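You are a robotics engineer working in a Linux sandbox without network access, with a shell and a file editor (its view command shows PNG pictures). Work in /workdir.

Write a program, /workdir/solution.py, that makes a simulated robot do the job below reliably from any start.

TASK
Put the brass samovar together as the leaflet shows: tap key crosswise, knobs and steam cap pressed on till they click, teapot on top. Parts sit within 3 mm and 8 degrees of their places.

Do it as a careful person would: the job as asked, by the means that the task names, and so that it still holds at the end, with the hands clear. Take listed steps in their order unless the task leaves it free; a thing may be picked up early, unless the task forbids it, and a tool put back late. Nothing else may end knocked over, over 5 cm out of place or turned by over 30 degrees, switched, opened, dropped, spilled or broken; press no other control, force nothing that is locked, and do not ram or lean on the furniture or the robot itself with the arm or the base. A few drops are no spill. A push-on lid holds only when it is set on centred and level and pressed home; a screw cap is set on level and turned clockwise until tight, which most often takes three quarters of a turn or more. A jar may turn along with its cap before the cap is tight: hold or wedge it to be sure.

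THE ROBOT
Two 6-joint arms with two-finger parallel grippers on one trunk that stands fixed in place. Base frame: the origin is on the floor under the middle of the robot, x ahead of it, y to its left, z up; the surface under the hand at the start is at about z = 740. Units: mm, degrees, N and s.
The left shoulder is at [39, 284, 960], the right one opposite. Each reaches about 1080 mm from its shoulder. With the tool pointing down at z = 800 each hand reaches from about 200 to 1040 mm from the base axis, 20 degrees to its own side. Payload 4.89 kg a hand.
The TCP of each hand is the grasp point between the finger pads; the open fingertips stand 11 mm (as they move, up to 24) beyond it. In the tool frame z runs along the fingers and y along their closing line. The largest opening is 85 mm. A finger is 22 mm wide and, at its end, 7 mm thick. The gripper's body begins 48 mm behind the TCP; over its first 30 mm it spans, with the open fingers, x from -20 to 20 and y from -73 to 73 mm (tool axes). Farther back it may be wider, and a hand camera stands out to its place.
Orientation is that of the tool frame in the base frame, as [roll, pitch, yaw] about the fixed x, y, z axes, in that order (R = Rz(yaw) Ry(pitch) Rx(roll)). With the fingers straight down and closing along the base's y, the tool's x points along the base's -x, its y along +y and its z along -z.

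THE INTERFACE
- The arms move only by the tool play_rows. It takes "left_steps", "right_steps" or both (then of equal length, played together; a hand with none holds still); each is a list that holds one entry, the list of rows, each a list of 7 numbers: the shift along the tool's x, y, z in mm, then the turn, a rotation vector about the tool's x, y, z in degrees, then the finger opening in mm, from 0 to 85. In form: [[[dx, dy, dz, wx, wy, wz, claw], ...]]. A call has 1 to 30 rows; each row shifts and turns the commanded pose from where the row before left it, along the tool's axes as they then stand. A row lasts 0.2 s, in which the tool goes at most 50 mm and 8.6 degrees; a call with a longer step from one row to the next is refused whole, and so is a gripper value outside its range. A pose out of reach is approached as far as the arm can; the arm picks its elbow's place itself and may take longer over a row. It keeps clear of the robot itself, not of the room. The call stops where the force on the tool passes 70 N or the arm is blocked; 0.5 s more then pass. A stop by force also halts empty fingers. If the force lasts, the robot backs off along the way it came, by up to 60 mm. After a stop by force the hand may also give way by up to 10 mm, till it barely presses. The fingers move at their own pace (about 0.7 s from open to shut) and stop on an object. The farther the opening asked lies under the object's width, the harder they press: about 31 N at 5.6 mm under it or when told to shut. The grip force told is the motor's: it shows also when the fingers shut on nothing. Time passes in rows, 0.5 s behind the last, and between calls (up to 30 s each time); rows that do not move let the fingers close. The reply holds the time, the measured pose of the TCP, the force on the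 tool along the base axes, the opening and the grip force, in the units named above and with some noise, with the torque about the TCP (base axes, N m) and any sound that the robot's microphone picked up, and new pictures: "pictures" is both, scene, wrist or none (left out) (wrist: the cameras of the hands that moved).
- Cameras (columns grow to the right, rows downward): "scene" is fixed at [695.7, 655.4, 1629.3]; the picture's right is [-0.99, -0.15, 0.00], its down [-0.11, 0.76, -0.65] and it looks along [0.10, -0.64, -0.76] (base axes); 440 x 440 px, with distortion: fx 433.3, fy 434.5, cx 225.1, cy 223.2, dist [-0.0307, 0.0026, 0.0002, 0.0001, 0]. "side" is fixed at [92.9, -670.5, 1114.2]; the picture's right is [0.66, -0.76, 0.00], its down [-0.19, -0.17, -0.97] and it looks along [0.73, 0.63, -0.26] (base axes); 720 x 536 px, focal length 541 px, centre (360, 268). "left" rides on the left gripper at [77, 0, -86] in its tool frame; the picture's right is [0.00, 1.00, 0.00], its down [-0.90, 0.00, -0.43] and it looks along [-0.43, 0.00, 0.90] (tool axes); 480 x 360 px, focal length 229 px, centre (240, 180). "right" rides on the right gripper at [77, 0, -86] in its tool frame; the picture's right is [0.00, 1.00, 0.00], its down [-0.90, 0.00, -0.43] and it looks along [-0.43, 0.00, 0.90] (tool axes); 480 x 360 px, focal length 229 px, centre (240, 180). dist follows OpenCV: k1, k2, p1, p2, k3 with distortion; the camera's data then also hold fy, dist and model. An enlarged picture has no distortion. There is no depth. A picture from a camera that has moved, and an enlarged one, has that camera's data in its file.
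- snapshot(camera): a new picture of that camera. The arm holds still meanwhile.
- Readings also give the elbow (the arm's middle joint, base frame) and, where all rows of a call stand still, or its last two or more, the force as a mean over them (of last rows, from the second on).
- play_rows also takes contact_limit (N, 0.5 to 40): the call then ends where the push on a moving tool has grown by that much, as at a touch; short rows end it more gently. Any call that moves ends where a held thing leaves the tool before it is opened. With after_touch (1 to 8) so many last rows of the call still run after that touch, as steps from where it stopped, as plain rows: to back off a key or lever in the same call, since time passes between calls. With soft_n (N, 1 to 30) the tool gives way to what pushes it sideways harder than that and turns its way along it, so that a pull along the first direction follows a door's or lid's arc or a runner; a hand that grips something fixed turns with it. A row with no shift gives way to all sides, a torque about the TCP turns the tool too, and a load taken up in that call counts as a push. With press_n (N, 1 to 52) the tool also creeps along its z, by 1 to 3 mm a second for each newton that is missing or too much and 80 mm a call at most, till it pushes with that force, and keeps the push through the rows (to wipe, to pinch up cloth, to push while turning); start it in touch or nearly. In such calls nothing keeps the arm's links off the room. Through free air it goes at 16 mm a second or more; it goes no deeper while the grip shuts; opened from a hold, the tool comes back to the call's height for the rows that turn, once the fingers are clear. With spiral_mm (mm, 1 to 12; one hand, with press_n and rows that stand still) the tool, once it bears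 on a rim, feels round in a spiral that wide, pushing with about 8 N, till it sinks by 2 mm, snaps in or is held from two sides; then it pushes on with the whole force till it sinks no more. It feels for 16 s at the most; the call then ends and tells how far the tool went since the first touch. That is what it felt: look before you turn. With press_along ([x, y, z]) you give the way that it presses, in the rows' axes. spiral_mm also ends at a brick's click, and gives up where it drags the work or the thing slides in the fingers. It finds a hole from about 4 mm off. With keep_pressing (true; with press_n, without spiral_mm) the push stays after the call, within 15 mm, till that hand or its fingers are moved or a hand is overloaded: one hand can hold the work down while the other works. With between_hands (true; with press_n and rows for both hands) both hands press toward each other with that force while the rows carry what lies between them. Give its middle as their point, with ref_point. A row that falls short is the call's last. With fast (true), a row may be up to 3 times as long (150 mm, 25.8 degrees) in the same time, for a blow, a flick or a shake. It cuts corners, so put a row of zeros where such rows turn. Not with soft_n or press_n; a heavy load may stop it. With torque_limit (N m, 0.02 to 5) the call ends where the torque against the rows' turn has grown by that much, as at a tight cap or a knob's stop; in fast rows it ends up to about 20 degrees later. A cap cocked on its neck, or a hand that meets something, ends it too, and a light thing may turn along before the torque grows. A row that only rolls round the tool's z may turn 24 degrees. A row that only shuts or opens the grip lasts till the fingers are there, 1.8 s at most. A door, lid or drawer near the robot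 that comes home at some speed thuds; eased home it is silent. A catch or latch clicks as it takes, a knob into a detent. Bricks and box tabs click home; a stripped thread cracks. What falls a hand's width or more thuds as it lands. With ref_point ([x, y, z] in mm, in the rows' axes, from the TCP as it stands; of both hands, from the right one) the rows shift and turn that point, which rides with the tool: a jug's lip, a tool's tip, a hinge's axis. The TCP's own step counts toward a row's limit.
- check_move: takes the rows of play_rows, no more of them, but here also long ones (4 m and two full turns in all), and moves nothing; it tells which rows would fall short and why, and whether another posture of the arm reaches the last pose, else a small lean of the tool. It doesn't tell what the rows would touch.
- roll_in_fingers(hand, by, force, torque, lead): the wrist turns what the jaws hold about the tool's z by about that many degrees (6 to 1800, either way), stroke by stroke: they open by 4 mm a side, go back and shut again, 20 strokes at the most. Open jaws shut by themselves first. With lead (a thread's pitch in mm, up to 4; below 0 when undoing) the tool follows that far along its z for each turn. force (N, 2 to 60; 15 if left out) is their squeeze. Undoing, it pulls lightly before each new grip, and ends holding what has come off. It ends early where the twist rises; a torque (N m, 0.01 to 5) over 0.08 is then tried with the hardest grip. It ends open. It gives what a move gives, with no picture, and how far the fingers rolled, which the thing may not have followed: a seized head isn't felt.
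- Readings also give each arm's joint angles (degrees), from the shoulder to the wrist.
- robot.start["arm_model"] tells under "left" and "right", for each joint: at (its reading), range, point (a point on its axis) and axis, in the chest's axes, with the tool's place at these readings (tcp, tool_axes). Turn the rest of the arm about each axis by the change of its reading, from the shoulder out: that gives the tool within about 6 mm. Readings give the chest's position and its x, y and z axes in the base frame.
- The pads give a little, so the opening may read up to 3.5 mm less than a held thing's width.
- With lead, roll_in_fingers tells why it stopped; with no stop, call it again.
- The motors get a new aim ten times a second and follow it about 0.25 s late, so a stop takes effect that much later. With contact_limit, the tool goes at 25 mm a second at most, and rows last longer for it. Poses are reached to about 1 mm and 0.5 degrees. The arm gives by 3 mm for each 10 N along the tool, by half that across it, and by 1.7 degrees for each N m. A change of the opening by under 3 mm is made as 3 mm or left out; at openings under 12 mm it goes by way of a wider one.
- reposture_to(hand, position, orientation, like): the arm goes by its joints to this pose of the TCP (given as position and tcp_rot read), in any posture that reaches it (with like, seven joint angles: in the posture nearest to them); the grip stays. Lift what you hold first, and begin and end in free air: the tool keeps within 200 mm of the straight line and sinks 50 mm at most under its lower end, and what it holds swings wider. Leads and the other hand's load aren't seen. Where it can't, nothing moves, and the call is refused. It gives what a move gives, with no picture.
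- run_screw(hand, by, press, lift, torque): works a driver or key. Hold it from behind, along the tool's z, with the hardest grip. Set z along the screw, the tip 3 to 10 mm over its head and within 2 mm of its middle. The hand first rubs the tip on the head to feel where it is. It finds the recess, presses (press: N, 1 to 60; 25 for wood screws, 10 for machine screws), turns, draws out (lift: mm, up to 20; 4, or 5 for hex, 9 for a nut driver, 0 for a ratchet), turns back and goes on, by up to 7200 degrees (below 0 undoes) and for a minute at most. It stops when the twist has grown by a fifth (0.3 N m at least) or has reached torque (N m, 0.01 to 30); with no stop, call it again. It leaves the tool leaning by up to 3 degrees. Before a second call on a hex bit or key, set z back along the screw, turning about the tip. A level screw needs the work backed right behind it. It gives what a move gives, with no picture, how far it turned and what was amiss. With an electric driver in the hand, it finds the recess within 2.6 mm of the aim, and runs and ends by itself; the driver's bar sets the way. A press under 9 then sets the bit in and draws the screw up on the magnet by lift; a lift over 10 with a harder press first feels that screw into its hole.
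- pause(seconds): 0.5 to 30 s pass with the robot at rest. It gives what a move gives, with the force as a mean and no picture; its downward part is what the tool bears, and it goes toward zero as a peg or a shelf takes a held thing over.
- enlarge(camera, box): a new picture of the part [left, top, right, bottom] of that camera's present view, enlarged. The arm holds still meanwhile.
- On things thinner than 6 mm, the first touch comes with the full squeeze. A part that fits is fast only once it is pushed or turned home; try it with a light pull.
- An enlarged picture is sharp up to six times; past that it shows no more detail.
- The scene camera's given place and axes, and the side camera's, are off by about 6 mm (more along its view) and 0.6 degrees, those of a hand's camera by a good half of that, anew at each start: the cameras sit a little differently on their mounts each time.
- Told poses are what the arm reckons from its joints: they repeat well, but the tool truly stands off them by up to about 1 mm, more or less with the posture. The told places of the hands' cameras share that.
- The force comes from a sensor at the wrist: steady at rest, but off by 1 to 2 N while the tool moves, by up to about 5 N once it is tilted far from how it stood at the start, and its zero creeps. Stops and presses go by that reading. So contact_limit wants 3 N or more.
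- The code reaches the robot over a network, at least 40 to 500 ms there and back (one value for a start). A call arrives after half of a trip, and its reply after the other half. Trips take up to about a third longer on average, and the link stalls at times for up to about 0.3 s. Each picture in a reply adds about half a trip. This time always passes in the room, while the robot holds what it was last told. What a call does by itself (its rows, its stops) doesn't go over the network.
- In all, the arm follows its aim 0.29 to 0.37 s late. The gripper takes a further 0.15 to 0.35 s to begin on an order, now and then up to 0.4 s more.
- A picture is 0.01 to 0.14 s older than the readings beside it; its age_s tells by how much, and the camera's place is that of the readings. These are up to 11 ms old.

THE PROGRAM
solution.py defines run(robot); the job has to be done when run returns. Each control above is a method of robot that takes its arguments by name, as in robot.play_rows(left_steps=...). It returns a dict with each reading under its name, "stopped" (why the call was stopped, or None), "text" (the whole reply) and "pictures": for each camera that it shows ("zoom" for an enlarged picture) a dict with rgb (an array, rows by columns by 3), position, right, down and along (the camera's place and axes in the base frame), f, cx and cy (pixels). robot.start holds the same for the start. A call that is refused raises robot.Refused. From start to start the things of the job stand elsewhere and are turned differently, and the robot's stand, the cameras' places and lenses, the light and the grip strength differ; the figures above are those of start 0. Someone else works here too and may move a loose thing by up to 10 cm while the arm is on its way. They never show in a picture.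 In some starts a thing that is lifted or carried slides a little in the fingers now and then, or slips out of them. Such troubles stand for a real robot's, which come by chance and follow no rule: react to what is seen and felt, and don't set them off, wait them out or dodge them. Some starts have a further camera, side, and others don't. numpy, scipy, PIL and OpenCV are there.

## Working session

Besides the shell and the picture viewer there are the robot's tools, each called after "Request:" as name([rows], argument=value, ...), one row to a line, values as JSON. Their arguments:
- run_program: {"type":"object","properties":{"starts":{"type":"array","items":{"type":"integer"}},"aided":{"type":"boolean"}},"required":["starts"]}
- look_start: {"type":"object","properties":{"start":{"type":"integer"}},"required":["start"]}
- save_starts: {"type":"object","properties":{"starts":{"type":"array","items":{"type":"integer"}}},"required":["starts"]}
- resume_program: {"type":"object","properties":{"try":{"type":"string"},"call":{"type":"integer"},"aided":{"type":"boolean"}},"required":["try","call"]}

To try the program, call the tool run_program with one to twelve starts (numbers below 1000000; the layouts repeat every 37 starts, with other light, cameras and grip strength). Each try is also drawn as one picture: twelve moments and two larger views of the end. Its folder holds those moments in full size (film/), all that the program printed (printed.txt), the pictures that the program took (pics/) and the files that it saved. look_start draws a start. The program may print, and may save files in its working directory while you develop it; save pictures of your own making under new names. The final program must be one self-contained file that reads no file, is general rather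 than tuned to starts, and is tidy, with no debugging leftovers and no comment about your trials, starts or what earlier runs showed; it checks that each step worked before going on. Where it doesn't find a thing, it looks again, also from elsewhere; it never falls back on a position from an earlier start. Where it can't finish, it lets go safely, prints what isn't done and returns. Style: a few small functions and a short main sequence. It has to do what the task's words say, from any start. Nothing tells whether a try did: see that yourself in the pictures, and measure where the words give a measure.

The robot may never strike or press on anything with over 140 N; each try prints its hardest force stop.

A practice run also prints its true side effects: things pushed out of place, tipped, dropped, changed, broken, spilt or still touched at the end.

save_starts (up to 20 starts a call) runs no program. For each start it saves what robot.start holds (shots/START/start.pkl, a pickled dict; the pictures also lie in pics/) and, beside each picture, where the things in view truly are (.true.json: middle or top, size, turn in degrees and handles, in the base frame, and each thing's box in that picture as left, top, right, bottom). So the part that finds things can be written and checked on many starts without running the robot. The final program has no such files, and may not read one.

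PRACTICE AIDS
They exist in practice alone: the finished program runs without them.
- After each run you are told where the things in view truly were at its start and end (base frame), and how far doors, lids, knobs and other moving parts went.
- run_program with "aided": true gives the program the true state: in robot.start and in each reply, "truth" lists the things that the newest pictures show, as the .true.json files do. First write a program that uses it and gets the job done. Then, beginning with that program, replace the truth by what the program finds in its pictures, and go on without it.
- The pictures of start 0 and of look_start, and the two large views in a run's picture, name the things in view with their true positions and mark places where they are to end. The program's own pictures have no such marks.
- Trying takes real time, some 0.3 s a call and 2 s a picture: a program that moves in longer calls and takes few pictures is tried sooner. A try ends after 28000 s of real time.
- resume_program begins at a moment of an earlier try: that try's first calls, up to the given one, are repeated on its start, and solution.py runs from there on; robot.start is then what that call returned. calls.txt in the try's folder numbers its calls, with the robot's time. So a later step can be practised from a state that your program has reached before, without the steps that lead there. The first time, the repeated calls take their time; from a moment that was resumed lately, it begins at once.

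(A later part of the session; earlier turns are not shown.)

View /tmp/m.png

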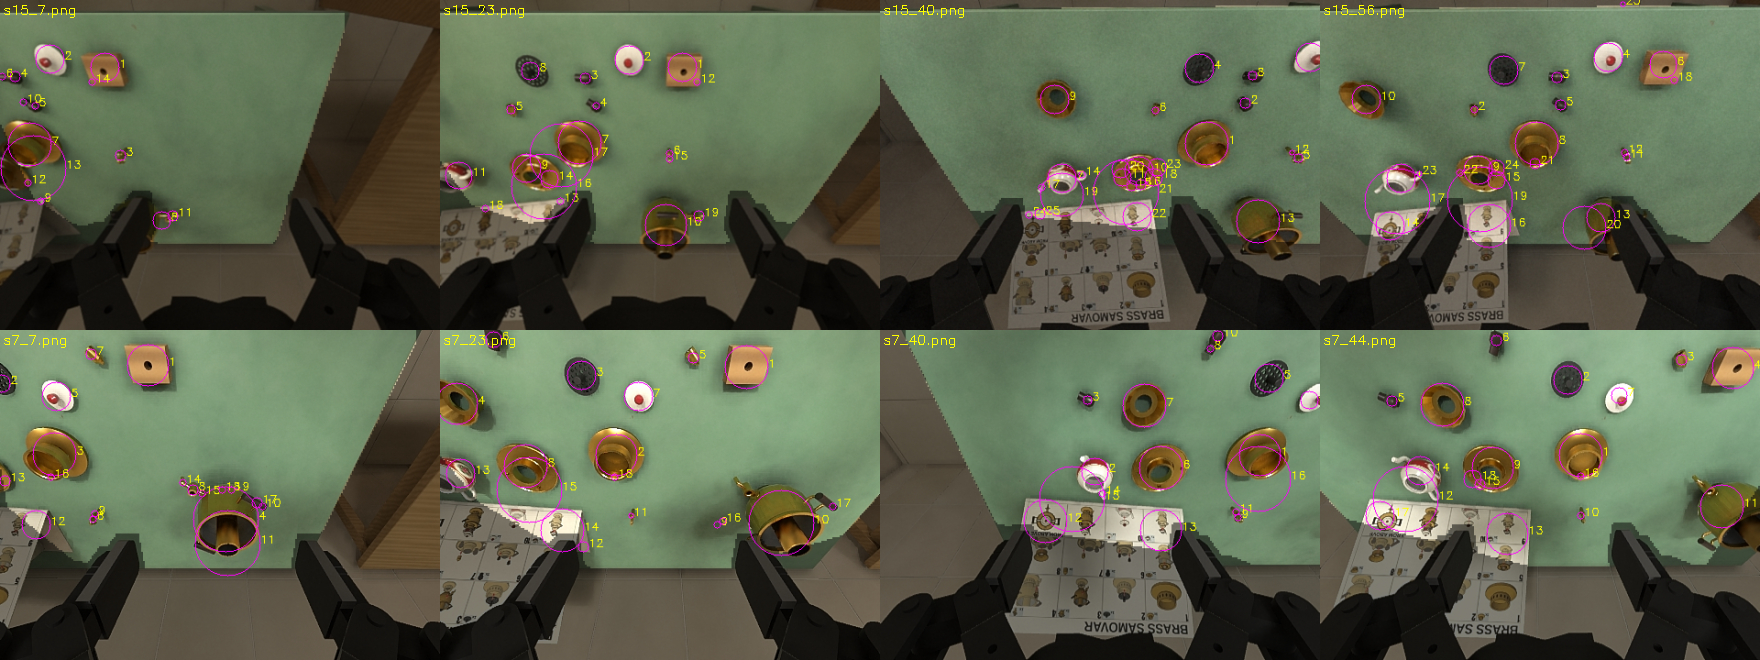

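```bash
cd /workdir/dev && wc -l p*.py dbg.py && cat p1_geom.py p1_parts.py
```

```text
  224 p1_geom.py
  109 p1_parts.py
  131 p2_fit.py
  104 p3_find.py
  179 p4_arm.py
  296 p5_plan.py
  267 p6_job.py
  176 p6_old.py
  107 dbg.py
 1593 total
"""Assemble the brass samovar in the leaflet's order, with two arms and their hand cameras.

Units are mm, degrees and N. A pose is a 4 x 4 matrix in the base frame. A part's own frame has
its origin in the middle of its foot and z along its axis; the urn's tap points along its -y.
"""
import itertools
from collections import namedtuple
from contextlib import suppress
from functools import cache, cached_property

import cv2
import numpy as np
from scipy.ndimage import gaussian_filter1d, maximum_filter1d
from scipy.spatial import ConvexHull, cKDTree
from scipy.spatial.distance import cdist
from scipy.spatial.transform import Rotation, Slerp

TABLE = 740.0
X, Y, Z = np.eye(3)
inv = np.linalg.inv
norm = np.linalg.norm


class Trouble(Exception):
    """A step did not work out."""


class OutOfSight(Trouble):
    """Too little of a part shows in the picture."""


# ---------------------------------------------------------------- poses

def shift(x=0.0, y=0.0, z=0.0):
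    pose = np.eye(4)
    pose[:3, 3] = x, y, z
    return pose


def turn(vector):
    pose = np.eye(4)
    pose[:3, :3] = cv2.Rodrigues(np.radians(np.asarray(vector, float)))[0]
    return pose


def turn_of(pose):
    return Rotation.from_matrix(pose[:3, :3]).as_rotvec(degrees=True)


def nudge(step):
    """The pose made of three shifts and a rotation vector."""
    return shift(*step[:3]) @ turn(step[3:])


def apply(pose, points):
    return np.asarray(points) @ pose[:3, :3].T + pose[:3, 3]


def angle_between(a, b):
    return np.degrees(np.arctan2(norm(np.cross(a, b)), np.dot(a, b)))


def swing(a, b):
    """The shortest rotation vector that takes direction a to direction b."""
    axis = np.cross(a, b)
    return angle_between(a, b) * (axis / norm(axis) if norm(axis) > 1e-9 else X)


# ---------------------------------------------------------------- solids

def ring(radius, height, angles):
    return np.stack(np.broadcast_arrays(radius * np.cos(angles), radius * np.sin(angles), height), -1)


class Lathe:
    """A solid of revolution, given as r, z, r, z, ... anticlockwise round its section."""

    def __init__(self, *profile, frame=np.eye(4), creased=True):
        self.frame, self.creased = frame, creased
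        self.corners = np.reshape(profile, (-1, 2)).astype(float)
        self.sides = np.diff(self.corners, axis=0)
        self.normals = self.sides[:, ::-1] * (1, -1) / norm(self.sides, axis=1)[:, None]

    def skin(self, spacing):
        points = []
        for corner, side in zip(self.corners, self.sides):
            for share in np.linspace(0, 1, int(norm(side) / spacing) + 1, endpoint=False):
                r, z = corner + share * side
                points.append(ring(r, z, np.linspace(0, 2 * np.pi, int(6.3 * r / spacing) + 4, endpoint=False)))
        return np.vstack(points)

    def edges(self, eye, spacing):
        """Points, tangents and outward directions along the creases and contours seen from eye."""
        found = [np.zeros((0, 3, 3))]
        for (r, z), before, after in zip(self.corners[1:], self.normals, np.roll(self.normals, -1, 0)):
            if r > 0 and self.creased:
                angles = np.linspace(0, 2 * np.pi, int(6.3 * r / spacing) + 8, endpoint=False)
                points = ring(r, z, angles)
                facing = [np.sum(ring(*normal, angles) * (eye - points), 1) > 0 for normal in (before, after)]
                sharp = before @ after < 0.8
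                keep = facing[0] | facing[1] if sharp else facing[0] ^ facing[1]
                found.append(np.stack([points, ring(1, 0, angles + np.pi / 2), ring(*before + after, angles)], 1)[keep])
        for (r, z), side, normal in zip(self.corners, self.sides, self.normals):
            cosine = (r - normal[1] * (eye[2] - z) / normal[0]) / (norm(eye[:2]) + 1e-9) if normal[0] > 0 else 2
            if abs(cosine) < 1:
                count = int(norm(side) / spacing) + 1
                along = (r, z) + (np.arange(count)[:, None] + 0.5) / count * side
                for angle in np.arctan2(eye[1], eye[0]) + np.arccos(cosine) * np.array([-1, 1]):
                    angles = np.full(count, angle)
                    found.append(np.stack([ring(*along.T, angles), ring(*side, angles), ring(*normal, angles)], 1))
        return np.vstack(found)

    def hides(self, points, eye):
        """Which of the lines from the points to eye pass through the solid."""
        ray = eye - points
        rise = np.where(np.abs(ray[:, 2:]) < 1e-3, 1e-3, ray[:, 2:])
        first, slope = (self.corners[:-1, 1] - points[:, 2:]) / rise, self.sides[:, 1] / rise
        flat = np.sum(ray[:, :2] ** 2, 1)[:, None]
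        mixed = np.sum(ray[:, :2] * points[:, :2], 1)[:, None]
        own = np.sum(points[:, :2] ** 2, 1)[:, None]
        r, dr = self.corners[:-1, 0], self.sides[:, 0]
        a = flat * slope ** 2 - dr ** 2 + 1e-12
        b = (flat * first + mixed) * slope - r * dr
        square = b * b - a * (own + (2 * mixed + flat * first) * first - r * r)
        root, hit = np.sqrt(np.abs(square)), False
        for share in (-b - root) / a, (-b + root) / a:
            hit = hit | (square > 0) & (np.abs(share - 0.5) < 0.5) & (np.abs(first + share * slope - 0.5) < 0.5)
        return hit.any(1)


class Block:
    """A box between two corners."""

    def __init__(self, low, high, frame=np.eye(4)):
        self.frame = frame @ shift(*np.add(low, high) / 2)
        self.half = np.abs(np.subtract(high, low)) / 2

    def skin(self, spacing):
        grid = np.meshgrid(*[np.linspace(-h, h, int(2 * h / spacing) + 2) for h in self.half])
        points = np.stack(grid, -1).reshape(-1, 3)
        return points[self.distance(points) > -1e-6]

    def edges(self, eye, spacing):
        found = []
        for axis, signs in itertools.product(range(3), itertools.product((-1, 1), repeat=2)):
            out, tangent = np.insert(signs, axis, 0), np.eye(3)[axis]
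            along = np.arange(1 - self.half[axis], self.half[axis] - 1, spacing)
            found += [[out * self.half + a * tangent, tangent, out] for a in along]
        return np.array(found)

    def hides(self, points, eye):
        ray = eye - points + 1e-9
        middle, half = -points / ray, self.half / np.abs(ray)
        return np.maximum((middle - half).max(1), 0) < np.minimum((middle + half).min(1), 1)

    def distance(self, points):
        over = np.abs(points) - self.half
        return norm(np.maximum(over, 0), axis=1) + np.minimum(over.max(1), 0)


def rods(radius, *joints):
    """Round bars from joint to joint."""
    return [Lathe(0, 0, radius, 0, radius, norm(b - a), 0, norm(b - a), frame=shift(*a) @ turn(swing(Z, b - a)),
                  creased=len(joints) == 2) for a, b in itertools.pairwise(np.array(joints, float))]


def skin(solids, spacing):
    """Points on the surfaces of the solids."""
    return np.vstack([apply(solid.frame, solid.skin(spacing)) for solid in solids])


def hidden(bodies, points, eye):
    """Which points are hidden from eye by the bodies, each a pair of solids and their pose."""
    result = np.zeros(len(points), bool)
    for solids, pose in bodies:
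        for solid in solids:
            local = inv(pose @ solid.frame)
            result[~result] = solid.hides(apply(local, points[~result]), apply(local, eye))
    return result


def outline(solids, pose, eye, spacing, others):
    """Points and tangents, in the base frame, of the edges of the solids that eye can see."""
    edges = []
    for solid in solids:
        frame = pose @ solid.frame
        edges.append(solid.edges(apply(inv(frame), eye), spacing) @ frame[:3, :3].T)
        edges[-1][:, 0] += frame[:3, 3]
    points, tangents, out = np.vstack(edges).transpose(1, 0, 2)
    lifted = points + 0.2 * out / norm(out, axis=1)[:, None]
    seen = ~hidden([(solids, pose), *others], lifted, eye)
    return points[seen], tangents[seen]


def finger_tip(gap):
    """How far the fingertips stand beyond the TCP at this opening."""
    return np.sqrt(57.15 ** 2 - (gap / 2 - 5.5) ** 2) - 32.6


def bar(a, b, width, thickness):
    """A link of the gripper between two points (y, z)."""
    a, b = np.array([0, *a]), np.array([0, *b])
    return Block((-width, -thickness, -thickness), (width, thickness, norm(b - a) + thickness),
                 shift(*a) @ turn(swing(Z, b - a)))


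def gripper(gap):
    """The hand as boxes in the tool's frame; the fingers come first and the camera last."""
    tip, y = finger_tip(gap), gap / 2
    knuckle = 57 + 0.13 * gap, tip - 85 - 0.1 * gap
    sides = [[Block((-11, s * y, tip - 37.5), (11, s * (y + 7), tip)),
              Block((-7.5, s * y, tip - 45), (7.5, s * (y + 13.5), tip - 6.5)),
              bar((s * (y + 7.5), tip - 44), (s * 13, -76), 19.5, 6),
              bar((s * (y + 25), tip - 50), (s * knuckle[0], knuckle[1]), 13.5, 6.5)] for s in (-1, 1)]
    return [*itertools.chain(*zip(*sides)), Block((-20, -22, -100), (20, 22, -48)),
            Block((-22, -68, -100), (22, 68, -65)), Block((-48, -40, -200), (40, 40, -98)),
            Block((-57, -22, -124), (-30, 22, -79)), Block((38, -18, -124), (97, 18, -80))]


def pad_faces(gap):
    """The faces of the finger pads that a hand's own camera sees."""
    tip, y = finger_tip(gap), gap / 2
    return [face for s in (-1, 1) for face in (Block((-11, s * y, tip - 37.7), (11, s * y, tip - 0.4)),
                                               Block((11, s * (y + 1.5), tip - 37.7), (11, s * (y + 6.65), tip - 3.7)))]


# ---------------------------------------------------------------- the samovar's parts

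ROUND = 36
ANY_TURN, ANY_LEAN = range(0, 360, 10), range(-150, 151, 10)

# The fingers close, `width` apart, on the stretch of the frame's z axis from `low` to `high`.
# The tool may be turned about that axis, and lean away from it.
Hold = namedtuple("Hold", "low high width turns leans frame", defaults=((0,), range(-60, 61, 10), np.eye(4)))


class Part:
    """A thing on the table.

    It looks the same in `mates` turns about its axis. It stands upright or `lies` at one of some
    attitudes, each a tilt of its axis and a roll about it; `falls` are those it takes only by mishap.
    Its place is `seat` in the frame of `base`, and it sinks by `entry` on its way there."""

    def __init__(self, name, solids, mates=1, lies=(), falls=(), holds=(), base=None, seat=None, entry=0, clicks=False):
        self.name, self.solids, self.mates, self.lies, self.falls = name, solids, mates, lies, falls
        self.holds, self.base, self.seat, self.entry, self.clicks = holds, base, seat, entry, clicks
        self.coarse = skin(solids, 7)
        self.box = Block(self.coarse.min(0), self.coarse.max(0))
        self.skin = skin(solids, min(self.box.half.max() / 15, 2.5))
        self.pose, self.mounted, self.misses = None, False, []

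    def resting(self, tilt, roll, step):
        """Its poses at rest on the table, turned step by step, with its middle over the origin."""
        pose = turn(tilt * X) @ turn(roll * Z) @ inv(self.box.frame)
        pose = shift(z=TABLE - apply(pose, self.skin)[:, 2].min()) @ pose
        return [turn((yaw - 90) * Z) @ pose for yaw in range(0, 360 if tilt % 180 else 360 // self.mates, step)]

    def leeway(self, pose):
        """For the part at rest: a frame, and how far the pose may be off along and about its axes."""
        frame = shift(*self.middle(pose)) @ turn(np.degrees(np.arctan2(-pose[0, 2], pose[1, 2])) * Z)
        lying = abs(pose[2, 2]) < 0.95
        return np.array([2.5, 2.5, 0.7, 0.9 * lying, 4 * lying, 3] if self.on_table(pose) else [1.0] * 6), frame

    @property
    def place(self):
        return self.base.pose @ self.seat

    @property
    def top(self):
        return apply(self.pose, 2 * self.box.half[2] * Z)

    def on_table(self, pose):
        return apply(pose, self.coarse)[:, 2].min() < TABLE + 10

    def middle(self, pose):
        return (pose @ self.box.frame)[:3, 3]


def samovar():
    """The stand and the key block, which stay where they are, then the parts in the leaflet's order."""
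    def pin(x, y, r):
        return Lathe(0, 10, r, 10, r, 18.5, r - 0.9, 20.2, 0, 20.2, frame=shift(x, y))

    def bow(x, z):
        return Lathe(3.8, 0, 5, -2.1, 7.2, -2.1, 8.5, 0, 7.2, 2.1, 5, 2.1, 3.8, 0, frame=shift(x, 0, z) @ turn(90 * X))

    def handle(s):
        stays = [rods(2.8, (s * 61, y, 99), (s * 78, y, 99), (s * 86.5, y, 107)) for y in (-20, 20)]
        return itertools.chain(rods(7, (s * 88.2, -26, 111), (s * 88.2, 26, 111)), *stays)

    def endwise(length):
        return Hold(0, 0, length, (0, 180), [0], shift(z=length / 2) @ turn(90 * X))

    stand = Part("stand", [Lathe(0, 0, 55.5, 0, 58, 3, 58, 11, 28.5, 20, 28, 23, 36, 30, 36, 55, 32, 55, 31.3, 54,
                                 31.3, 30, 0, 30)], ROUND)
    block = Part("key block", [Block((-30, -25, 0), (30, 25, 26))], 2)
    grate = Part("grate", [Lathe(0, 0, 29, 0, 29, 3.5, 6, 3.5, 6, 28.5, 5, 30, 0, 30)], ROUND,
                 falls=[(20, 0), (132, 0)], holds=[Hold(12, 28, 12), Hold(2, 2, 58, leans=ANY_LEAN)],
                 base=stand, seat=shift(z=30), entry=25)
    urn = Part("urn", [Lathe(19, 0, 29, 0, 29, 10, 37, 11, 39, 19, 52.3, 28.3, 61.4, 45, 65, 63, 65.6, 82, 61.7, 110,
                             59.4, 120, 64, 129, 64, 130, 58, 130, 58, 60, 52, 42, 38, 28, 22.4, 24, 22.4, 167, 21, 168, 19.2, 168, 19, 0),
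                       Lathe(0, 28, 5, 28.5, 9.6, 32.5, 9.6, 59.3, 6.2, 59.3, 5.4, 58, 5.4, 40, 0, 40, frame=shift(0, -90.3)),
                       *rods(4.5, (0, -63, 47), (0, -81, 47)), *handle(1), *handle(-1),
                       *rods(4.2, (0, -99, 46.5), (0, -113, 45), (0, -117, 39), (0, -119, 26))],
               falls=[(tilt, s * roll) for tilt, roll in ((88, 153), (61, 78), (62, 120), (116, 30)) for s in (-1, 1)],
               holds=[Hold(140, 166, 44.8, ANY_TURN)], base=stand, seat=shift(z=41), entry=19)
    key = Part("tap key", [Lathe(0, 0, 3.6, 0, 4.9, 2.5, 4.9, 20.8, 8.5, 20.8, 8.5, 23.8, 2.4, 25.5, 2.2, 38, 0, 38),
                           bow(-9, 35.8), bow(9, 35.8), bow(0, 46.9)], 2, [(101, 0)],
               holds=[Hold(35.8, 35.8, 35, [90], ANY_LEAN), Hold(33, 47, 4.3)],
               base=urn, seat=shift(0, -90.3, 40.3), entry=19)
    lid = Part("lid", [Lathe(53, 0, 55, 0, 56, 1, 56, 5, 64, 5, 64, 10, 28.4, 10, 28.4, 27.3, 23.8, 27.3, 23.8, 6, 53, 6,
                             53, 0), pin(-48, 0, 2.8), pin(48, 0, 2.8), pin(0, 48, 4.2)],
               holds=[Hold(14, 27, 56.8, ANY_TURN)], base=urn, seat=shift(z=123.8), entry=38)
    knob = [Lathe(0, 10, 3, 10, 3, 1, 4.3, 0, 7.4, 0, 7.4, 11, 10.9, 16, 10.9, 26, 5.8, 31, 0, 31)]
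    knobs = [Part(name, knob, ROUND, [(90, 0)], [(78, 0), (180, 0)], [Hold(16, 26, 21.8, leans=ANY_LEAN), endwise(31)],
                  base=lid, seat=shift(x, 0, 10.4), entry=10, clicks=True) for name, x in (("left knob", -48), ("right knob", 48))]
    cap = Part("steam cap", [Lathe(0, 10, 4.7, 10, 4.7, 1, 5.9, 0, 8.45, 0, 8.45, 18, 4, 22, 1.8, 26, 0, 26)],
               ROUND, [(90, 0)], holds=[Hold(6, 18, 16.9, leans=ANY_LEAN), endwise(26)],
               base=lid, seat=shift(0, 48, 10.4), entry=10, clicks=True)
    crown = Part("crown", [Lathe(25, 0, 27.8, 0, 27.8, 18.8, 37.1, 32.2, 37.1, 32.8, 34.5, 32.8, 25.1, 17.8, 15.9, 17.8,
                                 15.9, 16, 23.6, 16, 23.6, 1.2, 25, 0)], ROUND,
                 falls=[(74, 0), (180, 0)], holds=[Hold(32, 32, 74, leans=ANY_LEAN)], base=urn, seat=shift(z=153.7), entry=16)
    teapot = Part("teapot", [Lathe(0, 0, 21, 0, 22, 4, 29.2, 13.8, 36.9, 24, 39.3, 32, 37.1, 47.2, 30, 55.7, 23.1, 59.8, 24, 66,
                                   19.9, 66, 19.9, 22, 17, 14, 10, 9, 0, 8),
                             *rods(4.7, (35.6, 0, 27), (48.8, 0, 34), (52.7, 0, 46.7), (54.5, 0, 54), (62, 0, 60.8)),
                             *rods(3.6, (-35, 0, 50), (-50, 0, 54), (-57, 0, 52), (-60.4, 0, 43), (-56, 0, 36), (-37, 0, 25.5))],
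                  falls=[(tilt, s * roll - 90) for tilt, roll in ((57, 39), (99, 63), (124, 69)) for s in (-1, 1)] + [(180, 0)],
                  holds=[Hold(65, 65, 47.6, ANY_TURN, range(-30, 31, 10)), Hold(33, 33, 78.6, (0, 180), ANY_LEAN)],
                  base=crown, seat=shift(z=17.8) @ turn(180 * Z), entry=15)
    teapot_lid = Part("teapot lid", [Lathe(0, 0, 17, 0, 18.7, 1.6, 18.7, 6.5, 25, 6.5, 25, 8.8, 7.7, 16.5, 8, 26.8, 4, 31,
                                           0, 31)], ROUND, falls=[(20, 0), (134, 0)],
                      holds=[Hold(18, 27, 16), Hold(7.6, 7.6, 50, leans=ANY_LEAN)], base=teapot, seat=shift(z=59.5), entry=7)
    return [stand, block, grate, urn, key, lid, *knobs, cap, crown, teapot, teapot_lid]
```

```bash
cd /workdir/dev && cat p2_fit.py p3_find.py
```

```text
# ---------------------------------------------------------------- fitting edges in pictures

OPPONENT = np.array([[0.33, 0.33, 0.33], [1.2, -1.2, 0], [0.5, 0.5, -1]], np.float32)


class View:
    """A picture of a hand's camera."""

    def __init__(self, picture, tool, mount, gap):
        self.rgb, self.f = picture["rgb"], picture["f"]
        self.centre = np.array([picture["cx"], picture["cy"]]) - 0.5
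        self.tool, self.camera = tool, tool @ mount
        self.hand = gripper(gap)[:-1], tool
        self.smooth = cv2.GaussianBlur(self.rgb.astype(np.float32) @ OPPONENT.T, (0, 0), 1.0)

    @property
    def eye(self):
        return self.camera[:3, 3]

    def project(self, points):
        local = apply(inv(self.camera), points)
        return self.centre + self.f * local[..., :2] / np.maximum(local[..., 2:], 1)

    def at_height(self, pixels, z):
        """Where the rays of these pixels meet the level z."""
        rays = np.insert((pixels - self.centre) / self.f, 2, 1, axis=-1) @ self.camera[:3, :3].T
        return self.eye + rays * (z - self.eye[2]) / np.minimum(rays[..., 2:], -0.05)

    def contains(self, pixels, border=3):
        return np.all((pixels > border) & (pixels < np.array(self.rgb.shape[1::-1]) - border - 1), axis=-1)


def sample(image, pixels):
    return cv2.remap(image, pixels.astype(np.float32), None, cv2.INTER_LINEAR, borderMode=cv2.BORDER_REPLICATE)


class Probes:
    """Short lines across a model's edges, and where along each the picture shows an edge."""
    REACH = 48

    def __init__(self, view, solids, pose, others=()):
        self.scale = view.f / norm(pose[:3, 3] - view.eye)
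        points, tangents = outline(solids, pose, view.eye, 5 / self.scale, [view.hand, *others])
        pixels = view.project(points)
        along = view.project(points + 0.01 * tangents) - pixels
        along /= norm(along, axis=1)[:, None] + 1e-12
        keep = view.contains(pixels)
        if keep.sum() < 20:
            raise OutOfSight("a part is out of sight")
        self.points, self.pixels, along = points[keep], pixels[keep], along[keep]
        self.view, self.across = view, along[:, ::-1] * (1, -1)
        self.steps = np.arange(-self.REACH, self.REACH + 1)
        lines = self.pixels[:, None] + self.steps[:, None] * self.across[:, None]
        strips = [sample(view.smooth, lines + k * along[:, None]) for k in (-2, 0, 2)]
        slope = norm(np.gradient(np.mean(strips, 0), axis=1), axis=2)
        slope = np.maximum(slope - 0.5 * norm(strips[2] - strips[0], axis=2) / 4, 0)
        before, after = np.roll(slope, 1, 1), np.roll(slope, -1, 1)
        peak = (slope > before) & (slope >= after) & (np.abs(self.steps) < self.REACH)
        self.strength = peak * slope ** 2 / (slope ** 2 + 2.5 ** 2)
        self.offsets = self.steps + peak * 0.5 * (after - before) / np.maximum(2 * slope - before - after, 1e-6)

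    def rates(self, frame):
        """Pixels across each edge for a small nudge of the model about this frame."""
        moved = [apply(frame @ nudge(0.01 * step) @ inv(frame), self.points) for step in np.eye(6)]
        return np.sum((self.view.project(np.array(moved)) - self.pixels) * self.across, 2).T / 0.01

    def support(self, expected, blur):
        """Edge strength summed over the probes, for each row of expected offsets."""
        wide = gaussian_filter1d(maximum_filter1d(self.strength, 2 * int(blur) + 1), blur)
        columns = np.clip(np.rint(expected).astype(int) + self.REACH, 0, 2 * self.REACH)
        return wide[np.arange(len(wide)), columns].sum(-1)

    def match(self, expected, blur):
        """The offset of the edge near each expected one, and how sure it is."""
        weights = self.strength * np.exp(-0.5 * ((self.offsets - expected[:, None]) / blur) ** 2)
        total = weights.sum(1) + 1e-9
        return np.sum(weights * self.offsets, 1) / total, weights.max(1)


def descend(lines, rates, step, spread, blurs):
    """Pull the nudge toward the nearest edges; spread is how far each of its six parts may be off."""
    for blur in blurs:
        offsets, weights = lines.match(rates @ step, blur)
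        pull = 0.1 * rates.T * weights
        step = np.linalg.solve(np.diag(1 / spread ** 2) + pull @ rates, pull @ offsets)
    return weights.mean(), step


def fit(view, solids, pose, spread, frame=None, others=()):
    """The pose near the given one whose edges suit the view best, and the share of edges found.

    spread tells how far the pose may be off along and about the axes of frame."""
    spread = np.maximum(spread, 1e-3)
    frame = shift(*pose[:3, 3]) if frame is None else frame
    lines = Probes(view, solids, pose, others)
    rates = lines.rates(frame)
    tries = np.random.default_rng(0).normal(size=(2500, 6)) * spread
    starts = [np.zeros(6), *tries[np.argsort(-lines.support(tries @ rates.T, 2.0))[:6]]]
    step = max((descend(lines, rates, start, spread, (3, 3, 2, 2, 1.5, 1.5)) for start in starts), key=lambda r: r[0])[1]
    pose = frame @ nudge(step) @ inv(frame) @ pose
    lines = Probes(view, solids, pose, others)
    support, step = descend(lines, lines.rates(frame), np.zeros(6), spread * 0.5, (2, 1.5, 1.5, 1.5))
    return frame @ nudge(step) @ inv(frame) @ pose, support


def locate(view, part, pose, spread, frame, others):
    """Fit the part near the pose, with wider and wider searches."""
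    best, found = 0.39, None
    for width in 1, 3, 6:
        seen, support = fit(view, part.solids, pose, spread * np.where(spread < 1, 1, width), frame, others)
        if support > best + 0.06:
            best, found = support, seen
    if found is None:
        raise Trouble(f"the {part.name} is not where it should be")
    return found


def true_turn(view, part, pose, others):
    """The pose, turned about its axis to where the part's small details show best; None if that is unclear."""
    def evidence(turned):
        with suppress(OutOfSight):
            lines = Probes(view, part.solids[1:], turned, [(part.solids[:1], turned), *others])
            return np.sum(lines.match(np.zeros(len(lines.points)), 1 + lines.scale)[1] - 0.4)
        return 0

    poses = [pose @ turn(yaw * Z) for yaw in range(0, 360, 4)]
    scores = [evidence(turned) for turned in poses]
    best = np.argmax(scores)
    return poses[best] if scores[best] > np.roll(scores, -best)[7:-6].max() + 6 else None


# ---------------------------------------------------------------- finding parts by their silhouettes

def chroma(rgb):
    logs = np.log(cv2.GaussianBlur(rgb.astype(np.float32), (0, 0), 0.9) + 8)
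    return logs[..., 1:2] - logs[..., ::2]


def table_colour(rgb):
    colours = chroma(rgb)
    return np.median(colours[(colours[..., 0] > 0.08) & (colours[..., 1] < 0.45)], 0)


def square(size):
    return np.ones((size, size), np.uint8)


class Masks:
    """Half-size masks of a view: what is not bare table, what the hand hides, and what tells nothing."""

    def __init__(self, view, green):
        self.view = view
        off = (chroma(view.rgb) - green)[::2, ::2]
        light = view.smooth[::2, ::2, 0]
        dark = light < 0.45 * cv2.medianBlur(light.astype(np.uint8), 41)
        self.filled = (off[..., 0] < -0.5 * green[0]) | (np.abs(off[..., 1]) > 0.2) | dark & (off[..., 0] < -0.3 * green[0])
        self.pixels = 2.0 * np.moveaxis(np.indices(light.shape)[::-1], 0, -1)
        hand = hidden([view.hand], view.at_height(self.pixels, TABLE).reshape(-1, 3), view.eye)
        self.hand = cv2.dilate(hand.reshape(light.shape).astype(np.uint8), square(5)) > 0
        bare = cv2.morphologyEx(np.uint8(~self.filled & ~self.hand), cv2.MORPH_OPEN, square(9))
        table = cv2.fillConvexPoly(bare, cv2.convexHull(cv2.findNonZero(bare)), 1) if bare.any() else bare
        self.blind = self.hand | (table == 0)

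    def silhouette(self, part, pose):
        pixels = self.view.project(apply(pose, part.skin))
        columns, rows = np.rint(pixels[self.view.contains(pixels, 0)] / 2).astype(int).T
        mask = np.zeros(self.filled.shape, np.uint8)
        mask[rows, columns] = 1
        return cv2.morphologyEx(mask, cv2.MORPH_CLOSE, square(5))

    def explained(self, parts):
        return cv2.dilate(sum((self.silhouette(part, part.pose) for part in parts), 0 * self.hand.astype(np.uint8)), square(5)) > 0

    def blob(self, known, tried):
        """The place and radius of the most distinct blob on the table that nothing explains, or None."""
        ground = self.view.at_height(self.pixels, TABLE + 10)
        scale = norm(ground - self.view.eye, axis=2) * 2 / self.view.f
        seen = ~self.blind & ~self.explained(known)
        layers = np.float32(np.dstack([self.filled & seen, seen]))
        regions = cv2.connectedComponents(np.uint8(self.filled | self.blind))[1]
        joined = np.isin(regions, regions[self.blind])
        allowed = (np.abs(ground[..., 0] - 870) < 350) & (np.abs(ground[..., 1]) < 680)
        for point, radius in tried:
            allowed &= norm(ground - point, axis=2) > radius + 8
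        best, found = 0.35, None
        for size in 2, 3, 5, 8, 12, 18, 27:
            inner, outer = (cv2.boxFilter(layers, -1, (2 * k + 1,) * 2, normalize=False, borderType=cv2.BORDER_CONSTANT)
                            for k in (size, 2 * size))
            core, rim = (sums[..., 0] / np.maximum(sums[..., 1], 3 * size ** 2) for sums in (inner, outer - inner))
            contrast = (core - rim - 0.25 * joined) * (allowed & (np.abs(size * scale - 63) < 57))
            if contrast.max() > best:
                at = np.unravel_index(contrast.argmax(), contrast.shape)
                best, found = contrast[at], (ground[at], size * scale[at])
        return found

    def match(self, part, pose, evidence):
        """Slide the part's silhouette over the evidence. Returns the best contrast and the pose there."""
        inside = self.silhouette(part, pose)
        rim = cv2.dilate(inside, square(9)) - inside
        if self.view.contains(self.view.project(apply(pose, part.coarse))).mean() < 0.8 or inside.sum() < 150:
            return 0, pose
        kernel = (inside / inside.sum() - rim / max(rim.sum(), 1)).astype(np.float32)
        contrast = cv2.matchTemplate(np.pad(evidence, 36, constant_values=0.5), kernel, cv2.TM_CCORR)
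        _, best, _, at = cv2.minMaxLoc(contrast)
        middle = part.middle(pose)
        moved = self.view.at_height(self.view.project(middle) + 2 * (np.array(at) - 36), middle[2])
        return best, shift(*moved - middle) @ pose


def identify(masks, point, missing, known, fallen):
    """Which of the missing parts shows at the point, and its pose, or None. It may have fallen over, if so told."""
    view = masks.view
    evidence = np.where(masks.blind | masks.explained(known), 0.5, masks.filled).astype(np.float32)
    guesses = []
    kinds = {id(part.solids): part for part in missing}.values()
    for part, attitude in [(part, way) for part in kinds for way in [(0, 0), *part.lies, *part.falls * fallen]]:
        poses = part.resting(*attitude, 15)
        place = view.at_height(view.project(point), part.middle(poses[0])[2])
        matches = [masks.match(part, shift(*place[:2]) @ pose, evidence) for pose in poses]
        doubt = 0.05 * (attitude in part.falls)
        guesses += [(*masks.match(part, pose, evidence), part, doubt) for _, pose in sorted(matches, key=lambda m: -m[0])[:3]]
    results = []
    for contrast, pose, part, doubt in sorted(guesses, key=lambda g: -g[0])[:9]:
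        if contrast > 0.5:
            with suppress(Trouble):
                pose, support = fit(view, part.solids, pose, *part.leeway(pose), bodies(known))
                results.append((support * masks.match(part, pose, evidence)[0] - doubt, part, pose))
    score, part, pose = max(results, key=lambda r: r[0], default=(0, None, None))
    return (part, pose) if score > 0.42 else None


def bodies(parts):
    return [(part.solids, part.pose) for part in parts]
```

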